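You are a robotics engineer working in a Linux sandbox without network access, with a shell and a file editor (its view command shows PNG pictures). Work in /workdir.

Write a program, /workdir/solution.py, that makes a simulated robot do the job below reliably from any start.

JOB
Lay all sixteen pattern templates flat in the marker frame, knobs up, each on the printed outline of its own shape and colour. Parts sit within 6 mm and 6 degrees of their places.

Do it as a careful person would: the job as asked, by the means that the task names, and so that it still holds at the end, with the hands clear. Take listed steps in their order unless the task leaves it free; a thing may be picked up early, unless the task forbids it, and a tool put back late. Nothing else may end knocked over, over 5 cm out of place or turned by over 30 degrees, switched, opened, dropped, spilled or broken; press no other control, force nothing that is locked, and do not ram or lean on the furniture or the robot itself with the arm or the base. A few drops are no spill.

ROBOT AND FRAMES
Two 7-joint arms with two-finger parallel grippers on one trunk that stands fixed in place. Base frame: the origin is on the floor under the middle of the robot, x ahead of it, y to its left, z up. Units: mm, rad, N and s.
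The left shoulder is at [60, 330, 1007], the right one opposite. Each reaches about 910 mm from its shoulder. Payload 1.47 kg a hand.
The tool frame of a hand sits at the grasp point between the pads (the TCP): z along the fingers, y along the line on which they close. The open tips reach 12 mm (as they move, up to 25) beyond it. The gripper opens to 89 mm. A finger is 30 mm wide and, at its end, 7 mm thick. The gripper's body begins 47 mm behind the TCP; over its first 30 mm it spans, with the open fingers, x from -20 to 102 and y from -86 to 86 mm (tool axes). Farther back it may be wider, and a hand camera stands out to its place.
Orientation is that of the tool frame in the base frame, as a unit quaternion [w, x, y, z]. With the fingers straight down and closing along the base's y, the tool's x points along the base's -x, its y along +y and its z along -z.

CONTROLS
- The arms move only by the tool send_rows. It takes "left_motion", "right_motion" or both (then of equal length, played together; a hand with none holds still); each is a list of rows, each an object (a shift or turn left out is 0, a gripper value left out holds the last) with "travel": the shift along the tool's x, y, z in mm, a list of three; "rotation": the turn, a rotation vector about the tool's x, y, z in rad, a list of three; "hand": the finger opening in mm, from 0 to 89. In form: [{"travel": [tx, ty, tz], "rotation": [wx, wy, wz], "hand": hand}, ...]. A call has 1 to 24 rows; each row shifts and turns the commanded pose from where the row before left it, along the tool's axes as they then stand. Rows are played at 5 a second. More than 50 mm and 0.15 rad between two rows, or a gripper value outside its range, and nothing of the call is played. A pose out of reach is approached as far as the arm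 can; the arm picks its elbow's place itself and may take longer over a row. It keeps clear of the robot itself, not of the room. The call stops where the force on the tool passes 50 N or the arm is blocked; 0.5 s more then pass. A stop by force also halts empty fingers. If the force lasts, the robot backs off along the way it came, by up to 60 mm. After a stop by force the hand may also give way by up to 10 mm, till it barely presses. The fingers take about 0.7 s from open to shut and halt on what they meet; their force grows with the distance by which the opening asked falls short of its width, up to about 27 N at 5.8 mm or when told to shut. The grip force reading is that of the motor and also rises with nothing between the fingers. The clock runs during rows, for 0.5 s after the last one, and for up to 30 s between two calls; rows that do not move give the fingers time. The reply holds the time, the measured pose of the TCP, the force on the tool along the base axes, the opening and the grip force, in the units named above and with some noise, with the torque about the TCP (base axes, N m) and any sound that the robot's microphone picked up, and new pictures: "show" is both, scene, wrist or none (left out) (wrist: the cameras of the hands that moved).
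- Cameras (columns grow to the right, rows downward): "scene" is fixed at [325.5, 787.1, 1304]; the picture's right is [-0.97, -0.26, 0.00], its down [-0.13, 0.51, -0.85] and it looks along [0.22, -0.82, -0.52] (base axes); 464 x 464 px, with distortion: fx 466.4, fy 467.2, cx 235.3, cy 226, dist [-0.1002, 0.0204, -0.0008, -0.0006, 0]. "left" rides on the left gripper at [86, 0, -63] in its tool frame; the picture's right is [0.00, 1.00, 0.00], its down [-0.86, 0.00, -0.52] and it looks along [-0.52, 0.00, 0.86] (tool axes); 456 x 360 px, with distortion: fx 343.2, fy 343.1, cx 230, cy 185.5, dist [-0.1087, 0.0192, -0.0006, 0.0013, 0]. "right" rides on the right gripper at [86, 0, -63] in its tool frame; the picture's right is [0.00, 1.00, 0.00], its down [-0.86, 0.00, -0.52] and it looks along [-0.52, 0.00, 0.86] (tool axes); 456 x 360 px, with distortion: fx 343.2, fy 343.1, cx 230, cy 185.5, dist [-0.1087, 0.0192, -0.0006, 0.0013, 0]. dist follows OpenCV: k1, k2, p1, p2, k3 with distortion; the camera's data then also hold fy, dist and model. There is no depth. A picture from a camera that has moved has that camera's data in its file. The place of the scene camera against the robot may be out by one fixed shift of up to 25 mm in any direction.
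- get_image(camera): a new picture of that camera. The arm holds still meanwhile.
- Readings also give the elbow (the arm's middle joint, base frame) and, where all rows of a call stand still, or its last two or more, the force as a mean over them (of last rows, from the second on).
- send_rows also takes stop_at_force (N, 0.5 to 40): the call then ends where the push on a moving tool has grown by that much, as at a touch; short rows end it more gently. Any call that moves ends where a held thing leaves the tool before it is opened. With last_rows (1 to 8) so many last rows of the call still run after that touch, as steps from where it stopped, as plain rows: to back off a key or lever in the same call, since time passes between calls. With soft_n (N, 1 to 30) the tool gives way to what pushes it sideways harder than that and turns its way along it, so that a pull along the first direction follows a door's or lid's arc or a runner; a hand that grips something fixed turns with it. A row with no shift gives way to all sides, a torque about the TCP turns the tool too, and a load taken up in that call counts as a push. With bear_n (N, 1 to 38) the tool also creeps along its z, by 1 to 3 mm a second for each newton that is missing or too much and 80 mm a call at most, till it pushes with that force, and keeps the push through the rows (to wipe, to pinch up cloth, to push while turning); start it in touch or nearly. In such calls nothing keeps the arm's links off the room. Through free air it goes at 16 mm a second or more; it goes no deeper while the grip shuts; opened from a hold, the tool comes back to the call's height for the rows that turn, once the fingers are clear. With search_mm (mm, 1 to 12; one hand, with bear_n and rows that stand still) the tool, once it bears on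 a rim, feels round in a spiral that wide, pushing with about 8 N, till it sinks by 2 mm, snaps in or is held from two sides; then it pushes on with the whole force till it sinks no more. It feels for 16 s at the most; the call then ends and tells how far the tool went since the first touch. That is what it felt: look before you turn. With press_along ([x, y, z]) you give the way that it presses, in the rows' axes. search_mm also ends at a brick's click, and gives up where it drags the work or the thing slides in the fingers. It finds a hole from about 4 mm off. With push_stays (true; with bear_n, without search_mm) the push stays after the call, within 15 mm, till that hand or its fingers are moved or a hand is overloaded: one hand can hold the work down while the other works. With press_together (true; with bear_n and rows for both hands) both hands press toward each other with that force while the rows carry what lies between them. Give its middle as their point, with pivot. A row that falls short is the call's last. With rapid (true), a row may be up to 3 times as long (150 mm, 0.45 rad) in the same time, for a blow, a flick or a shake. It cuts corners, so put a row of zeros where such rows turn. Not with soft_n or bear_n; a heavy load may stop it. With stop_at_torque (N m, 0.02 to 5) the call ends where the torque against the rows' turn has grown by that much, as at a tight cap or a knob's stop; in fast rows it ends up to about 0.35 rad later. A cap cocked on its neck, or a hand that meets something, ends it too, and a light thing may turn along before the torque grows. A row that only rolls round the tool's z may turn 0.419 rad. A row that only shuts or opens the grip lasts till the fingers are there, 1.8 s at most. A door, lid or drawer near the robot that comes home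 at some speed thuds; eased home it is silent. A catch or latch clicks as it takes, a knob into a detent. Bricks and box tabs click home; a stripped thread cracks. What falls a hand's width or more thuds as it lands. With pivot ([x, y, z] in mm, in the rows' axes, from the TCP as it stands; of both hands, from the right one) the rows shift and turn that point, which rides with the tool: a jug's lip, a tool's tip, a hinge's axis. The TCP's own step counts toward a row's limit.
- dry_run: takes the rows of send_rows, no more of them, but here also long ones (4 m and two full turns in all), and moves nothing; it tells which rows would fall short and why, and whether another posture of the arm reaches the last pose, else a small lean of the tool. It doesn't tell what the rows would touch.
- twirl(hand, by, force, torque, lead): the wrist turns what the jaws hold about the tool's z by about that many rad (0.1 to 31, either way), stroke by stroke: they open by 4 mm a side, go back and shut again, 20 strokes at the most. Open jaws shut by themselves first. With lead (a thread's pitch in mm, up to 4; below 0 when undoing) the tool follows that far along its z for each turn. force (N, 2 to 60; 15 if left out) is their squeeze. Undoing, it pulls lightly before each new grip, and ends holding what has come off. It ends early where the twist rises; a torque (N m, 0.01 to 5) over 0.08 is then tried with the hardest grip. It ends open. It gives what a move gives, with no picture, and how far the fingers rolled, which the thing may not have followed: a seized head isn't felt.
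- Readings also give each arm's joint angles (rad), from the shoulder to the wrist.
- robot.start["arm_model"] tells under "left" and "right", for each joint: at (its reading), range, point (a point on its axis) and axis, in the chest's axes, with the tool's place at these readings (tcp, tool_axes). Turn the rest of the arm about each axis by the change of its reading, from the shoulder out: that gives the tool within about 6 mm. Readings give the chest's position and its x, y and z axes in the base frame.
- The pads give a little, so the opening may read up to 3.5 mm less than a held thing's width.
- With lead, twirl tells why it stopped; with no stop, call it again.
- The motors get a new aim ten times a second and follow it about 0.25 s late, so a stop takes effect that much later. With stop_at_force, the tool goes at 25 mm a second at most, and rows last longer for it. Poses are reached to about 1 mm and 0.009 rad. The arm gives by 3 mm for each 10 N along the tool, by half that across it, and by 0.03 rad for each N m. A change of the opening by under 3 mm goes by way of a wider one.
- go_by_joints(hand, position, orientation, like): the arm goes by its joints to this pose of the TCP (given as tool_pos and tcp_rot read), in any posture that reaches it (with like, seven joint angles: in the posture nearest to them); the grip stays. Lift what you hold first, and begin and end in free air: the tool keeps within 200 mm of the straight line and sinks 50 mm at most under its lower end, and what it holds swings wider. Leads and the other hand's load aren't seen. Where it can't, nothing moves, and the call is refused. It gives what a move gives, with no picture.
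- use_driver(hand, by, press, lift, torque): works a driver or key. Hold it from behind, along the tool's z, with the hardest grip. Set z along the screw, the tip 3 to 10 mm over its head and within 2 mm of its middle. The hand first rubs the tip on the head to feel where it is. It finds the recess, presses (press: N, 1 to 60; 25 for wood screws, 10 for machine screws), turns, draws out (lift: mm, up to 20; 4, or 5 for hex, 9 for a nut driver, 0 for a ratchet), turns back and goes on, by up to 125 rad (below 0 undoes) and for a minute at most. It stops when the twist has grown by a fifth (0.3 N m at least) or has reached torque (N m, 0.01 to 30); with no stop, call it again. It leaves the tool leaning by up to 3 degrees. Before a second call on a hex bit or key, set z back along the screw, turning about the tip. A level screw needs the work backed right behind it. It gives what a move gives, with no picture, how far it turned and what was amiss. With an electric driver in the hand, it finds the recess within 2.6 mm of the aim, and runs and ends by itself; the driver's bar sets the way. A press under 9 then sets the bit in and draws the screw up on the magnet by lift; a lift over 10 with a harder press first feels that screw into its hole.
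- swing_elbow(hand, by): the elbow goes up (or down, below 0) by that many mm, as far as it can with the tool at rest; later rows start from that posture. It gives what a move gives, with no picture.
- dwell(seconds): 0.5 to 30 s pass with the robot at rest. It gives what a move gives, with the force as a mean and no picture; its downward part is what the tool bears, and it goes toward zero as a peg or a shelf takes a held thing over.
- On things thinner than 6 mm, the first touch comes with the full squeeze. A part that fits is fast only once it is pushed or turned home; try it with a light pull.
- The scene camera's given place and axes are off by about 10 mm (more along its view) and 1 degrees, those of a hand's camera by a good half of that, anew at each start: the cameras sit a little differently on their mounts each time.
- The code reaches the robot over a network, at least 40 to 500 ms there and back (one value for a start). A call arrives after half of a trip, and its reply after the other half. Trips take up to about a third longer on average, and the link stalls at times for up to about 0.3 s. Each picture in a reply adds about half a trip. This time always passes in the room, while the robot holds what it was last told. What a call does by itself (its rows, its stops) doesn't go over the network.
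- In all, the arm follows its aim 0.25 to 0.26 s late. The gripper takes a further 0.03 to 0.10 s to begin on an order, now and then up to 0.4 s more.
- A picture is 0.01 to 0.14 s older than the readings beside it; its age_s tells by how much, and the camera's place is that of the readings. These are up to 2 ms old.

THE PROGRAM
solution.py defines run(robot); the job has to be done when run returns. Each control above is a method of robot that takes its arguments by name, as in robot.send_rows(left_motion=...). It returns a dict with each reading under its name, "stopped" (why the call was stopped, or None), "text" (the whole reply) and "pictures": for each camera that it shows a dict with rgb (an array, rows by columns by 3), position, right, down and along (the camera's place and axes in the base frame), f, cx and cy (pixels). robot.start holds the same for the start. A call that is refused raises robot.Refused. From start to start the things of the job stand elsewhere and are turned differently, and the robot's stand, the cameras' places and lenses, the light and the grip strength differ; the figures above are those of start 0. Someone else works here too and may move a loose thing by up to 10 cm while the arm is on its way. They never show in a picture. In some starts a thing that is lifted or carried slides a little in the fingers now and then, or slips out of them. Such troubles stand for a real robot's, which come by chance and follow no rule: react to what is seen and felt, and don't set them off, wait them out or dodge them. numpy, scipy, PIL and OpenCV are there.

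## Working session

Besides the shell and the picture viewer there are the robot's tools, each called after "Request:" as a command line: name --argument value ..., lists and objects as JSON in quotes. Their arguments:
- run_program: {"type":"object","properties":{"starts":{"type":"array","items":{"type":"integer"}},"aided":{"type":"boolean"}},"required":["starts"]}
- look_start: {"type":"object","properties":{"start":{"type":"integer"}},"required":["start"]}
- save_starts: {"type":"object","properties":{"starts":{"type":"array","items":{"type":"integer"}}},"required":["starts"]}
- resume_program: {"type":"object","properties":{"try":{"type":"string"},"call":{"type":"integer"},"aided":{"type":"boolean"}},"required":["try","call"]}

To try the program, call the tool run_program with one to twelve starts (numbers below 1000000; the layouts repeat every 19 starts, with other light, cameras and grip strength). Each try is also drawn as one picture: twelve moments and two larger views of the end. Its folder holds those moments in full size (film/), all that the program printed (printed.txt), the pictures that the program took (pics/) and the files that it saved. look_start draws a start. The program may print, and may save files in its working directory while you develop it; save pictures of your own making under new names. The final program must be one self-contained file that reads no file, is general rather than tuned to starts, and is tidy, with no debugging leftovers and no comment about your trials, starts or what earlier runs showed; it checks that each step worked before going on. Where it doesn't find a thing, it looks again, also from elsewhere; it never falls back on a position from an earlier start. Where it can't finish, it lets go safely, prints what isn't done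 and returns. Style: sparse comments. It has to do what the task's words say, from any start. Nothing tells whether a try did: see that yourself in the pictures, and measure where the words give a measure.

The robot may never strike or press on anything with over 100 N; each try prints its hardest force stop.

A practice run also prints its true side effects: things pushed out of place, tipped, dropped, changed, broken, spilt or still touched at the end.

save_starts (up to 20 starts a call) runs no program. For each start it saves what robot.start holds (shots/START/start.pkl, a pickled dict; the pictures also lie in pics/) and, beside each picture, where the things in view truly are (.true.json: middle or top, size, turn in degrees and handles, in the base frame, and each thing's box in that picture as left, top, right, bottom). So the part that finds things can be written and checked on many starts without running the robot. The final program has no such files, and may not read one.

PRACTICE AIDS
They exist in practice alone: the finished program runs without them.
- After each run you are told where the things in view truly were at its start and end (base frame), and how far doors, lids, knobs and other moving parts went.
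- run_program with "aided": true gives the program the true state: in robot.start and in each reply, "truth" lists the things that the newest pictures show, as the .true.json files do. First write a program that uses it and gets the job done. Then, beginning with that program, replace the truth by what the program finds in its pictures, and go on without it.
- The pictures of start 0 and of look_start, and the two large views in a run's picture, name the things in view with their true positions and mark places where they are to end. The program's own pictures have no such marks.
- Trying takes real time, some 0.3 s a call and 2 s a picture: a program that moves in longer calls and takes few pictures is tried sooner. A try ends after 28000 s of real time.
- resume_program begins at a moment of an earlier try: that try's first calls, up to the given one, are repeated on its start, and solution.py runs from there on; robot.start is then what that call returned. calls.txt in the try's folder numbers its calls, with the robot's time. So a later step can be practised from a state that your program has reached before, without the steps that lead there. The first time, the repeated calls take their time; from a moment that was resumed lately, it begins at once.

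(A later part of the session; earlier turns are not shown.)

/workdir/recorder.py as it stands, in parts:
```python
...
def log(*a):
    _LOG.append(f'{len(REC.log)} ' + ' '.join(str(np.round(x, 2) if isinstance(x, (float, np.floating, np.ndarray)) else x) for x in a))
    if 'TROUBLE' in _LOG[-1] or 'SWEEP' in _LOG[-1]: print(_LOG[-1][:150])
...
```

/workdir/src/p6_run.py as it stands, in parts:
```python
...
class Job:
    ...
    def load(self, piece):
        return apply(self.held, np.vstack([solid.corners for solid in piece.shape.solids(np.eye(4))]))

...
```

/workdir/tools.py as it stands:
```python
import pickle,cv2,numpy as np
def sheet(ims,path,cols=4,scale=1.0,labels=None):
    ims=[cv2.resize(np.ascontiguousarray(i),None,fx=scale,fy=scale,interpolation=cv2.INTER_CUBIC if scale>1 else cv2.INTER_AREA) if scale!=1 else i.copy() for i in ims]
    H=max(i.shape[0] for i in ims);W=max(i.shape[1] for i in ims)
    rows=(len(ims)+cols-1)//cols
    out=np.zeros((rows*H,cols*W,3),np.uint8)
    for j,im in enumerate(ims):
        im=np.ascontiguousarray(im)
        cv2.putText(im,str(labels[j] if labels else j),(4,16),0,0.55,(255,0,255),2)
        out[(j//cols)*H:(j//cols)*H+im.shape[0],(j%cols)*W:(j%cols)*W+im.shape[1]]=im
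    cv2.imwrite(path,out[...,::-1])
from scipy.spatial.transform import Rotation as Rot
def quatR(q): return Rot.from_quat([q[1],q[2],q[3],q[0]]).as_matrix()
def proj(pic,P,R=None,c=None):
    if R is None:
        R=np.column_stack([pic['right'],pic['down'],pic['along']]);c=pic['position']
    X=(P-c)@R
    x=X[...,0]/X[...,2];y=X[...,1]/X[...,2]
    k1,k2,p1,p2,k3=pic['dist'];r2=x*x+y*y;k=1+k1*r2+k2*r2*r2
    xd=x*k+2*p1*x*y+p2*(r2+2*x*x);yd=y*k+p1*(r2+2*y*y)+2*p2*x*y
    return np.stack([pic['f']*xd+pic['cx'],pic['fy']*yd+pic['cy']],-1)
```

View /workdir/runs/010_start1/film.png

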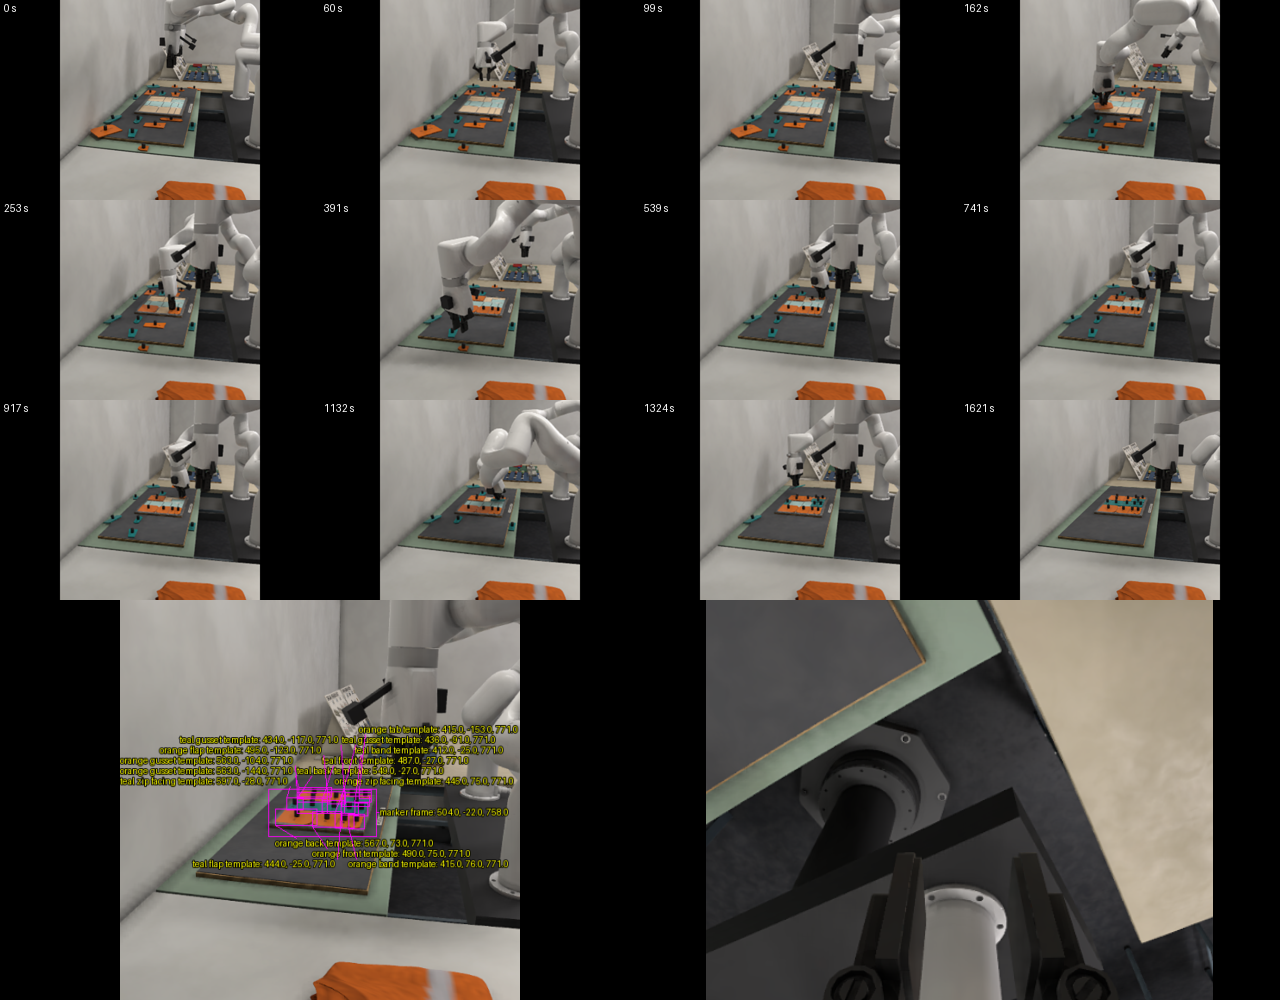

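```bash
cd /workdir; grep -v "not conf\|   frame\|berths\|   laid" runs/010_start1/log.txt | awk '$1>=236 && $1<560' | cut -c1-120 | awk '!/grip [0-9]/ || NR%1==0' | head -150
```

```text
236   looking round [ 471.94 -124.85  760.22]
243 orange tab right slot 6 lean 10.0 cost 0.42
246    place 234 237 0.94 [ 0.13 -0.11 -0.41] 0.17
250    gripped 14.0 [0.52 0.14 0.03]
254    grip 18 23 [0.39 0.01 0.01] [ 0.  -0.   0.6]
254    grip 19 21 [ 1.1  -0.03  0.55] [ 0.01 -6.6   0.58]
256    over [-0.08 -0.33  9.38] [-0.26  0.12  0.06] [-0.2  0.6 -0.2]
258    packed [-1.35  0.15  2.47] [-0.02  0.15  0.19] [1.3 0.3 0.7]
259    down [-0.81  0.1   2.28] [-0.11  0.09  0.18] [0.4 0.9 0.4]
261    grip 16 21 [ 0.1  -0.04 -0.02] [ 0.   -0.05  0.66]
261    grip 14 21 [ 0.3  -0.04 -0.32] [ 0.03 -0.29 -7.73]
266    over [-0.37 -0.27  8.76] [-0.18  0.19 -0.14] [-0.4 -0.3 -0.5]
267    blocked [-0.49  0.32  2.66] [-0.18  0.19 -0.14] [0.3 0.1 0.8]
269    grip 19 21 [-0.06  0.07  0.  ] [ 0.   -0.02 -0.37]
269    grip 20 21 [-0.23  0.    1.22] [ 0.01 -1.99 -0.92]
273    over [-0.56  0.31  8.02] [ 0.29  0.27 -0.13] [-0.2  0.  -0.1]
274    blocked [-0.75 -0.29  2.42] [0.27 0.28 0.03] [-1.8 -1.  -0.1]
276    grip 19 21 [0.01 0.02 0.  ] [ 0.   -0.02 -0.25]
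276    grip 20 21 [-0.18 -0.02  1.24] [ 0.02 -1.98 -0.34]
278    over [-0.05  0.23  9.13] [ 0.27  0.29 -0.21] [-0.1  1.2 -0.3]
280    packed [-0.66  3.32  2.43] [ 0.27  0.29 -0.21] [-0.5 -1.   0.8]
281    down [-1.    3.77  2.42] [ 0.37  0.35 -0.21] [ 0.1 -0.3  0.4]
282   TROUBLE: the template did not go in
289    set down [-0.46 -0.13  2.27]
292    place 53 53 0.98 [ 0.07  0.3  -0.98] 0.65
293   looking round [ 416.82 -220.07  752.22]
300 orange tab right slot 6 lean 10.0 cost 0.03
302    place 228 228 0.98 [-0.06  0.16 -0.15] 0.49
306    gripped 14.1 [ 0.08 -0.08 -0.45]
310    grip 19 24 [0.37 0.13 0.01] [-0.   -0.01  0.4 ]
310    grip 21 23 [0.85 0.08 1.17] [ 0.03 -6.87  0.47]
315    over [0.51 0.17 8.01] [-0.    0.19 -0.11] [-0.4  0.3 -0.4]
316    blocked [0.41 0.26 3.21] [-0.    0.19 -0.11] [ 0.2 -0.3  0.1]
318    grip 21 23 [ 0.   -0.04  0.  ] [ 0.01 -0.01 -0.03]
318    grip 21 22 [-0.2  -0.02  1.1 ] [ 0.04 -1.64  0.5 ]
322    over [-0.41 -0.02  8.41] [-0.    0.2  -0.08] [-0.5  0.6  0.2]
323    blocked [-0.61 -0.03  3.11] [-0.    0.2  -0.08] [ 0.1 -0.4  0.7]
325    grip 21 23 [ 0.02  0.   -0.  ] [ 0.01 -0.02 -0.05]
325    grip 21 22 [-0.18  0.02  1.09] [ 0.03 -1.67  0.43]
327    over [0.18 0.3  9.31] [-0.    0.22 -0.14] [-0.5  0.1 -0.4]
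328    blocked [0.08 0.2  3.11] [-0.    0.22 -0.14] [ 1.4 -0.4  1. ]
330    grip 21 23 [ 0.01 -0.01 -0.  ] [ 0.01 -0.02  0.  ]
330    grip 21 22 [-0.19  0.01  1.06] [ 0.04 -1.62  0.54]
332    over [0.26 0.01 8.61] [ 0.    0.24 -0.15] [ 0.4 -0.3 -0.6]
333    blocked [0.26 0.01 3.21] [ 0.    0.24 -0.15] [-0.1 -0.9  0.2]
334   TROUBLE: the template did not go in
339    set down [0.12 0.07 3.03]
342    place 51 53 0.94 [ 1.32 -0.63 -0.1 ] 0.69
343   looking round [ 473.56 -126.23  760.22]
349 orange back right slot 0 lean 10.0 cost 0.0
351    place 142 152 0.92 [-0.43  0.56 -1.03] 0.05
355    gripped 14.1 [-0.34 -0.09  0.15]
359    grip 63 69 [-0.1   0.11  0.15] [ 0.03 -0.22  0.01]
359    grip 62 68 [-0.17  0.07  0.23] [ 0.08 -0.22  0.02]
361    over [-0.07  0.24  8.72] [-0.08  0.17 -0.09] [ 0.  -0.9 -0.3]
363    packed [-0.9  -0.01  1.72] [-0.08  0.17 -0.09] [-0.9 -0.5 -0.6]
364    down [-0.85 -0.06 -0.89] [ 0.    0.25 -0.09] [ 0.3 -0.6 -0.3]
367    lies 45 48 [ 0.39  0.02 -0.  ] 0.24
367 orange tab right slot 6 lean 10.0 cost 0.14
370    place 217 230 0.97 [ 0.06 -0.13 -0.61] 0.52
374    gripped 13.8 [-0.09  0.06 -0.18]
380    grip 19 24 [0.38 0.11 0.01] [-0.   -0.01  0.32]
380    grip 21 23 [1.03 0.03 0.68] [ 0.02 -6.27 -0.11]
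384    over [0.23 0.14 8.46] [ 0.07 -0.05 -0.12] [-0.1 -0.1  0.4]
386    packed [-0.73  0.57  2.86] [ 0.07 -0.05 -0.12] [-0.1  1.  -0.2]
387    down [-0.72  0.37  2.16] [ 0.07 -0.05 -0.12] [0.6 0.6 0.4]
389    grip 21 22 [0.01 0.1  0.01] [ 0.01 -0.02 -0.52]
389    grip 18 22 [ 0.25  0.01 -0.04] [ 0.03 -0.87 -3.12]
394    over [-0.52  0.63  9.21] [-0.45 -0.14 -0.02] [-0.4  1.  -0.3]
396    packed [-0.49  0.34  2.38] [-0.39  0.02 -0.08] [0.3 1.2 0.1]
397    down [-0.39  0.32  2.21] [-0.45 -0.14 -0.02] [ 0.6 -0.8  0.6]
399    grip 20 21 [-0.02  0.06  0.01] [ 0.01 -0.01 -0.5 ]
399    grip 22 22 [-0.45  0.07  1.83] [ 0.04 -2.41 -0.09]
404    over [ 0.15 -0.86  8.36] [0.05 0.04 0.41] [-0.4 -0.7 -0.4]
405    blocked [ 0.04 -0.26  2.16] [0.05 0.04 0.41] [ 0.8 -0.1  0.6]
407    grip 21 23 [ 0.04 -0.16 -0.02] [ 0.01 -0.04  0.8 ]
407    grip 21 22 [-0.23 -0.1   1.36] [ 0.04 -2.16  2.1 ]
411    over [-0.43  0.14  9.04] [ 0.02  0.11 -0.22] [ 0.6 -0.2 -0.6]
413    packed [-0.39  0.26  2.75] [ 0.08  0.01 -0.21] [ 1.6 -0.3  0.6]
414    down [-0.62  0.16  2.36] [-0.07  0.05 -0.23] [ 0.  -0.6 -0.4]
415   TROUBLE: the template did not go in
422    set down [-0.27 -1.21  2.26]
425    place 53 53 0.98 [ 0.02  0.52 -0.96] 0.6
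426   looking round [ 417.34 -220.68  752.22]
433 orange tab left slot 6 lean 10.0 cost 0.4
436    place 222 222 0.98 [-0.08 -0.05 -0.16] 0.16
440    gripped 13.7 [-0.08  0.   -0.18]
443 STOPPED stopped in row 22 (left hand): the held thing left the tool; the commanded pose is now the measured one
443   TROUBLE: stopped in row 22 (left hand): the held thing left the tool; the commanded pose is now the measured one
445   looking round [ 417.51 -149.62  792.45]
452    found orange tab [ 431.73 -143.57  760.22] -68.4 0.0 0.81
452 orange tab right slot 6 lean 10.0 cost 0.0
454    place 214 229 0.97 [-0.12  0.16 -0.43] 0.63
458    gripped 13.7 [-0.2 -0.1 -0.1]
462    grip 20 25 [0.39 0.   0.02] [0.   0.   0.49]
462    grip 23 25 [0.69 0.   1.39] [ 0.   -7.08  0.82]
467    over [ 0.11 -0.27  8.49] [0.04 0.18 0.14] [0.8 0.3 0.5]
468    blocked [-0.09 -0.07  3.39] [0.04 0.18 0.14] [-0.1 -0.7 -0.8]
470    grip 23 24 [-0.04  0.01  0.01] [ 0.   -0.01 -0.19]
470    grip 22 24 [-0.23  0.02  1.11] [ 0.02 -1.58  0.14]
472    over [0.08 0.11 8.9 ] [0.04 0.19 0.03] [-0.7 -0.2 -0.6]
473    blocked [1.18 0.33 3.4 ] [0.04 0.19 0.03] [ 0.4 -0.5  1.1]
475    grip 23 24 [0.01 0.02 0.  ] [ 0.   -0.01 -0.11]
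475    grip 21 23 [-0.09  0.03  0.92] [ 0.02 -1.55  0.12]
478    over [0.07 0.14 8.91] [-0.05  0.15 -0.07] [-0.9  0.1  0.7]
479    blocked [-0.03  0.14  3.41] [-0.05  0.15 -0.07] [ 0.7  0.1 -0.1]
481    grip 23 24 [ 0.03 -0.01  0.  ] [ 0.   -0.01 -0.  ]
481    grip 22 23 [-0.09 -0.01  0.89] [ 0.03 -1.48  0.3 ]
486    over [-0.8   0.19  8.6 ] [ 0.05  0.22 -0.05] [-0.5 -1.1  0.1]
487    blocked [-0.99 -0.41  3.1 ] [ 0.05  0.22 -0.05] [0.6 0.7 0.9]
488   TROUBLE: the template did not go in
490   looking round [ 414.66 -150.3   791.52]
496    found orange tab [ 408.35 -150.55  762.54] -79.88 8.31 0.76
496 orange zip facing right slot 2 lean 20.0 cost 0.0
498    place 109 121 0.95 [-0.74  0.53 -0.44] 1.56
502    gripped 14.1 [-0.35  0.45 -0.32]
506    grip 65 71 [-0.05 -0.04 -0.47] [-0.01 -0.15 -0.07]
506    grip 65 71 [ 0.05 -0.06 -0.66] [ 0.04 -0.77 -0.04]
508    over [ 0.05 -0.41  9.33] [-0.15  0.08  0.04] [ 0.5  0.3 -0.6]
509    blocked [-0.18 -0.21  3.43] [-0.15 -0.03  0.02] [-0.6  0.  -0.6]
511    grip 66 72 [ 0.08 -0.05 -0.14] [ 0.02 -0.15  0.04]
511    grip 66 72 [ 0.11 -0.07 -0.2 ] [ 0.09 -0.56  0.08]
515    over [0.08 0.06 7.93] [ 0.17  0.15 -0.31] [ 0.7 -0.4  0.1]
517    packed [0.17 0.74 1.63] [ 0.17  0.15 -0.31] [ 1.   0.2 -0.2]
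518    down [ 0.09  0.04 -0.47] [ 0.17  0.15 -0.31] [ 0.2  0.3 -0.5]
521    lies 40 49 [-0.07  0.34 -0.  ] -0.62
521 orange tab right slot 6 lean 10.0 cost 0.01
523    place 153 171 0.73 [-0.28 -0.31 -0.91] 8.48
527    gripped 13.9 [ 0.15 -0.16 -0.68]
531    grip 22 23 [ 0.09  0.24 -0.01] [-0.   -0.02 -1.65]
531    grip 21 22 [0.27 0.08 1.58] [ 0.02 -5.4  -3.19]
535    over [-0.15 -0.3   8.64] [0.14 0.29 0.18] [ 0.2  0.2 -1.1]
537    packed [-1.22  0.62  1.84] [0.14 0.29 0.18] [ 1.2 -0.1 -0.9]
538    down [-1.53  0.59 -1.45] [0.11 0.13 0.18] [-1.1  0.4 -0.7]
541    lies 38 42 [-0.64  0.19 -0.  ] -0.55
541 orange tab right slot 7 lean 20.0 cost 0.34
544    place 199 199 0.98 [-0.01 -0.01 -0.49] 0.3
548    gripped 13.9 [-0.05 -0.17  0.01]
552    grip 15 24 [-0.38 -0.07 -0.03] [-0.    0.   -0.38]
552    grip 20 23 [ 0.66 -0.38 -1.79] [ 0.03 -1.73 -0.64]
554    over [0.13 0.02 8.77] [ 0.18  0.08 -0.13] [-0.9 -0.7 -0.2]
556    packed [ 0.3  -0.45  1.86] [ 0.16 -0.09 -0.04] [-0.6  2.1  0.5]
557    down [ 0.32 -0.18 -1.43] [ 0.09  0.02 -0.12] [-0.1 -0.2  0.5]
```

```bash
cd /workdir; cat > pv.py <<'E'
import sys,pickle,glob
from tools import *
d=sys.argv[1];L=pickle.load(open(glob.glob(f'runs/{d}*')[0]+'/log.pkl','rb'))['log']
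idx=[]
for a in sys.argv[2:]:
    if '-' in a: x,y=map(int,a.split('-')); idx+=[i for i in range(x,y+1) if L[i-1][2]['pictures']]
    else: idx.append(int(a))
ims=[p['rgb'] for i in idx for p in L[i-1][2]['pictures'].values()]
sheet(ims,'v/a.png',3,labels=idx)
E
python pv.py 010 198 206 211 235 88 143
```

```text
(no output)
```

View /workdir/v/a.png

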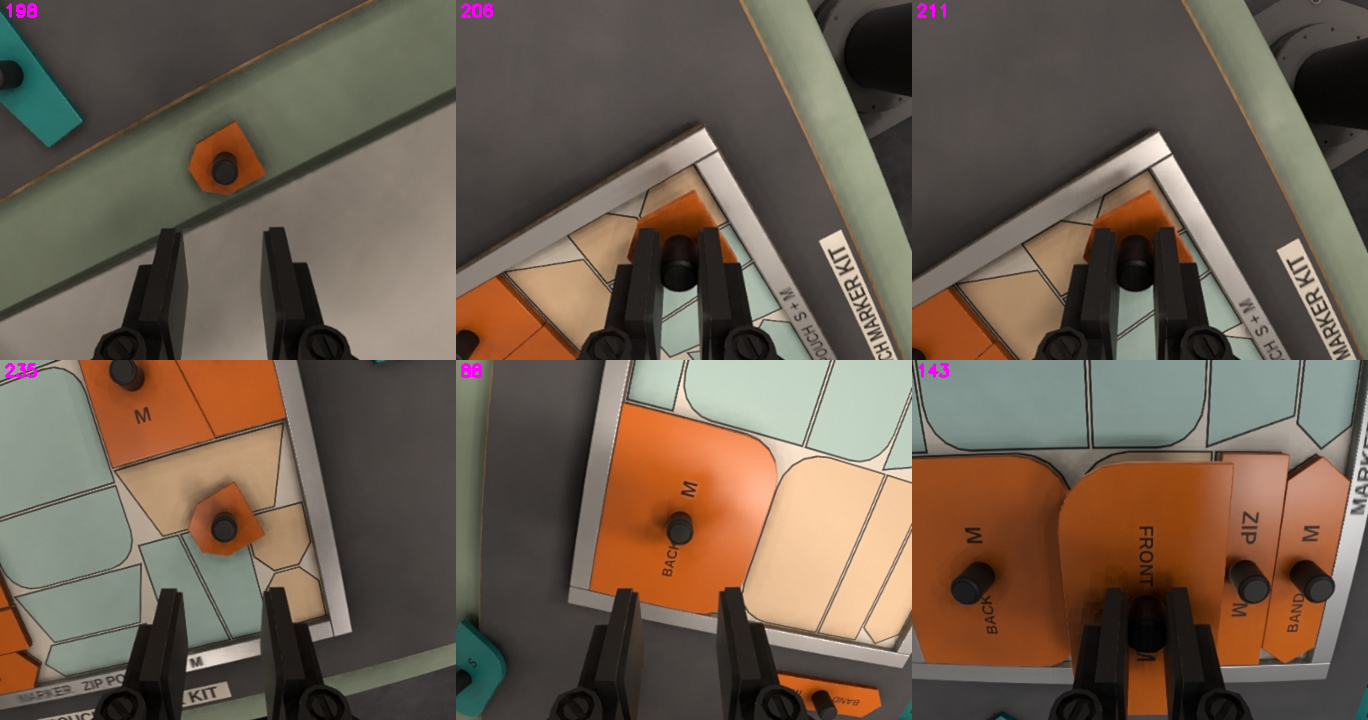

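```bash
cd /workdir && wc -l src/*.py && cat src/p1_geom.py
```

```text
  224 src/p1_geom.py
  421 src/p2_vision.py
  135 src/p2b_detect.py
  265 src/p3_motion.py
  253 src/p4_survey.py
  174 src/p5_job.py
  253 src/p6_run.py
 1725 total
"""Lays the sixteen pattern templates on their printed outlines in the marker frame."""
import cv2
import numpy as np
from scipy.ndimage import gaussian_filter1d
from scipy.optimize import least_squares
from scipy.spatial.transform import Rotation

UP = np.array([0.0, 0.0, 1.0])


# ---------------------------------------------------------------- poses

def pose(p=(0, 0, 0), rot=(0, 0, 0)):
    T = np.eye(4)
    T[:3, :3] = Rotation.from_rotvec(rot).as_matrix() if np.ndim(rot) == 1 else rot
    T[:3, 3] = p
    return T


def level(p, yaw):
    return pose(p, UP * yaw)


def inv(T):
    return pose(-T[:3, :3].T @ T[:3, 3], T[:3, :3].T)


def shifted(T, by):
    T = T.copy()
    T[..., :3, 3] += by
    return T


def apply(T, points):
    return points @ T[:3, :3].T + T[:3, 3]


def rotvec(R):
    return Rotation.from_matrix(R[..., :3, :3]).as_rotvec()


def yaw_of(T):
    return np.arctan2(T[1, 0] - T[0, 1], T[0, 0] + T[1, 1])


def tilt_of(T):
    return np.arccos(np.clip(T[2, 2], -1, 1))


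def wrap(angle):
    return (angle + np.pi) % (2 * np.pi) - np.pi


def unit(v):
    return v / np.maximum(np.linalg.norm(v, axis=-1, keepdims=True), 1e-9)


def raised(points, z):
    return np.concatenate([points, np.broadcast_to(z, points.shape[:-1])[..., None]], -1)


def tool_turn(azimuth, lean):
    """Fingers down, leaning toward the azimuth; with lean > 0 the camera is on the high side."""
    c, s = np.cos(lean), np.sin(lean)
    return level((0, 0, 0), azimuth)[:3, :3] @ np.array([[c, 0, s], [0, -1, 0], [s, 0, -c]])


# ---------------------------------------------------------------- the kit

PLATE, HEIGHT, KNOB = 5.0, 23.0, 7.0
FRAME_INNER, FRAME_OUTER = np.array([150.5, 105.5]), np.array([162.5, 117.5])
FRAME_BASE, FRAME_RIM = 8.0, 5.0
BOARD_HALF, BOARD_THICK = np.array([170.0, 440.0]), 12.0


def rectangle(x0, y0, x1, y1):
    return np.array([(x0, y0), (x1, y0), (x1, y1), (x0, y1)], float)


def rounded(w, h, r):
    a = np.linspace(0, np.pi / 2, 6)
    right = np.stack([w - r + r * np.cos(a), h - r + r * np.sin(a)], 1)
    return np.vstack([[(0, 0), (w, 0)], right, right[::-1] * (-1, 1) + (w, 0)])


def pointed(w, h, tip):
    return [(tip, 0), (w - tip, 0), (w, h / 2), (w - tip, h), (tip, h), (0, h / 2)]


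def normals(outline):
    e = unit(np.roll(outline, -1, 0) - outline)
    return np.stack([e[:, 1], -e[:, 0]], 1)


def inset(outline, by):
    n = normals(outline)
    m = np.roll(n, 1, 0)
    return outline - by * (n + m) / (1 + (n * m).sum(1))[:, None]


def edge_points(outline, spacing, margin):
    points, outward = [], []
    for a, b, n in zip(outline, np.roll(outline, -1, 0), normals(outline)):
        length = np.linalg.norm(b - a)
        count = int((length - 2 * margin) / spacing) + 1
        for t in np.linspace(margin, length - margin, count) if count > 1 else [length / 2]:
            points.append(a + (b - a) * t / length)
            outward.append(n)
    return np.array(points), np.array(outward)


class Solid:
    """An upright convex prism at a pose."""

    def __init__(self, outline, low, high, T, colour=None):
        n = normals(outline)
        faces = np.vstack([raised(n, 0.0), UP, -UP])
        self.faces = faces @ T[:3, :3].T
        self.offsets = np.r_[(n * outline).sum(1), high, -low] + self.faces @ T[:3, 3]
        self.corners = apply(T, np.vstack([raised(outline, low), raised(outline, high)]))
        self.low, self.high = self.corners.min(0), self.corners.max(0)
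        self.colour = colour

    def distance(self, points):
        return (points @ self.faces.T - self.offsets).max(-1)

    def crossed(self, points, eye, margin, begin=0.0):
        depth = self.offsets + margin - points @ self.faces.T
        rate = (eye - points) @ self.faces.T
        t = depth / np.where(abs(rate) < 1e-9, 1e-9, rate)
        enter = np.where(rate < -1e-9, t, -np.inf).max(1)
        leave = np.where(rate < -1e-9, np.inf, t).min(1)
        return np.maximum(enter, begin) < np.minimum(leave, 1.0)


RING = np.stack([np.cos(np.arange(16) * np.pi / 8), np.sin(np.arange(16) * np.pi / 8)], 1)


class Shape:
    """A template's outline about its knob, which stands on the centroid."""

    def __init__(self, name, cell, symmetric=False):
        cell = np.array(cell, float)
        m = cv2.moments(cell.astype(np.float32))
        self.centroid = np.array([m["m10"], m["m01"]]) / m["m00"]
        self.name, self.colour, self.area = name, name.split()[0], m["m00"]
        self.outline = inset(cell, 0.5) - self.centroid
        self.turns = (0.0, np.pi) if symmetric else (0.0,)
        self.points, self.outward = edge_points(self.outline, 3.0, 2.0)
        self.rim = np.vstack([self.outline, self.points])
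        self.radius = np.linalg.norm(self.outline, axis=1).max()

    def solids(self, T):
        return [Solid(self.outline, 0, PLATE, T, self.colour), Solid(RING * KNOB, PLATE, HEIGHT, T)]


SHAPES = {s.name: s for s in [
    Shape("orange back", rounded(110, 90, 24)),
    Shape("orange front", rounded(110, 60, 24)),
    Shape("orange zip facing", rectangle(0, 0, 110, 30), True),
    Shape("orange band", pointed(110, 30, 11), True),
    Shape("orange gusset", [(0, 0), (60, 0), (40, 90), (0, 90)]),
    Shape("orange flap", [(0, 0), (100, 0), (84, 45), (16, 45)]),
    Shape("orange tab", [(0, 0), (36, 0), (36, 25.5), (26, 37.5), (10, 37.5), (0, 25.5)]),
    Shape("teal back", rounded(90, 72, 20)),
    Shape("teal front", rounded(90, 48, 20)),
    Shape("teal zip facing", rectangle(0, 0, 90, 26), True),
    Shape("teal band", pointed(90, 26, 11), True),
    Shape("teal gusset", [(0, 0), (38, 0), (26, 75), (0, 75)]),
    Shape("teal flap", [(0, 0), (90, 0), (76, 38), (14, 38)]),
]}


class Slot:
    """A printed outline in the frame's axes, and how far its template is packed toward the rim."""

    def __init__(self, name, corner, degrees, pack):
        self.shape = SHAPES[name]
        self.T = level((*corner, 0), np.radians(degrees)) @ pose((*self.shape.centroid, 0))
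        self.outline = apply(self.T, raised(self.shape.outline, 0.0))[:, :2]
        self.pack = np.array(pack, float)


# In laying order. Packing outward gathers the 1 mm gaps round the last piece of each column.
SLOTS = [
    Slot("orange back", (-40, 105), 180, (-1, 1)),
    Slot("orange band", (-150, -105), 0, (-1, -1)),
    Slot("orange zip facing", (-150, -75), 0, (-1, -2)),
    Slot("orange front", (-150, -45), 0, (-1, 0)),
    Slot("orange gusset", (150, 105), 180, (1, 1)),
    Slot("orange gusset", (50, 15), 0, (2, 1)),
    Slot("orange tab", (114, -105), 0, (1, -1)),
    Slot("orange tab", (150, -30), 180, (1, -1.5)),
    Slot("teal gusset", (114, -30), 180, (1.7, -1)),
    Slot("teal gusset", (50, -105), 0, (2, -1)),
    Slot("orange flap", (150, 15), 180, (1, 0)),
    Slot("teal zip facing", (-40, 79), 0, (0, 1)),
    Slot("teal band", (-40, -105), 0, (0, -1)),
    Slot("teal flap", (50, -41), 180, (0, -2)),
    Slot("teal back", (-40, 7), 0, (0, 2)),
    Slot("teal front", (50, 7), 180, (0, 0)),
]


def rim_solids(T):
    (a, b), (c, d) = FRAME_INNER, FRAME_OUTER
    bars = [(-c, -d, -a, d), (a, -d, c, d), (-c, -d, c, -b), (-c, b, c, d)]
    return [Solid(rectangle(*bar), -FRAME_BASE, FRAME_RIM, T) for bar in bars]


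# ---------------------------------------------------------------- the gripper

FINGERTIP = 25.3
CAMERA = pose((86, 0, -63), np.array([[0, -0.8556, -0.5176], [1, 0, 0], [0, -0.5176, 0.8556]]))


def finger_solids(tool, gap):
    solids = []
    for side in (1, -1):
        for x, thick, low, high in ((15, 7, -25, FINGERTIP), (15, 13, -25, 13), (14, 24, -50, -12)):
            y0, y1 = sorted((side * gap / 2, side * (gap / 2 + thick)))
            drop = (gap - 10) ** 2 / 470
            solids.append(Solid(rectangle(-x, y0, x, y1), low - drop, high - drop, tool))
    return solids
```

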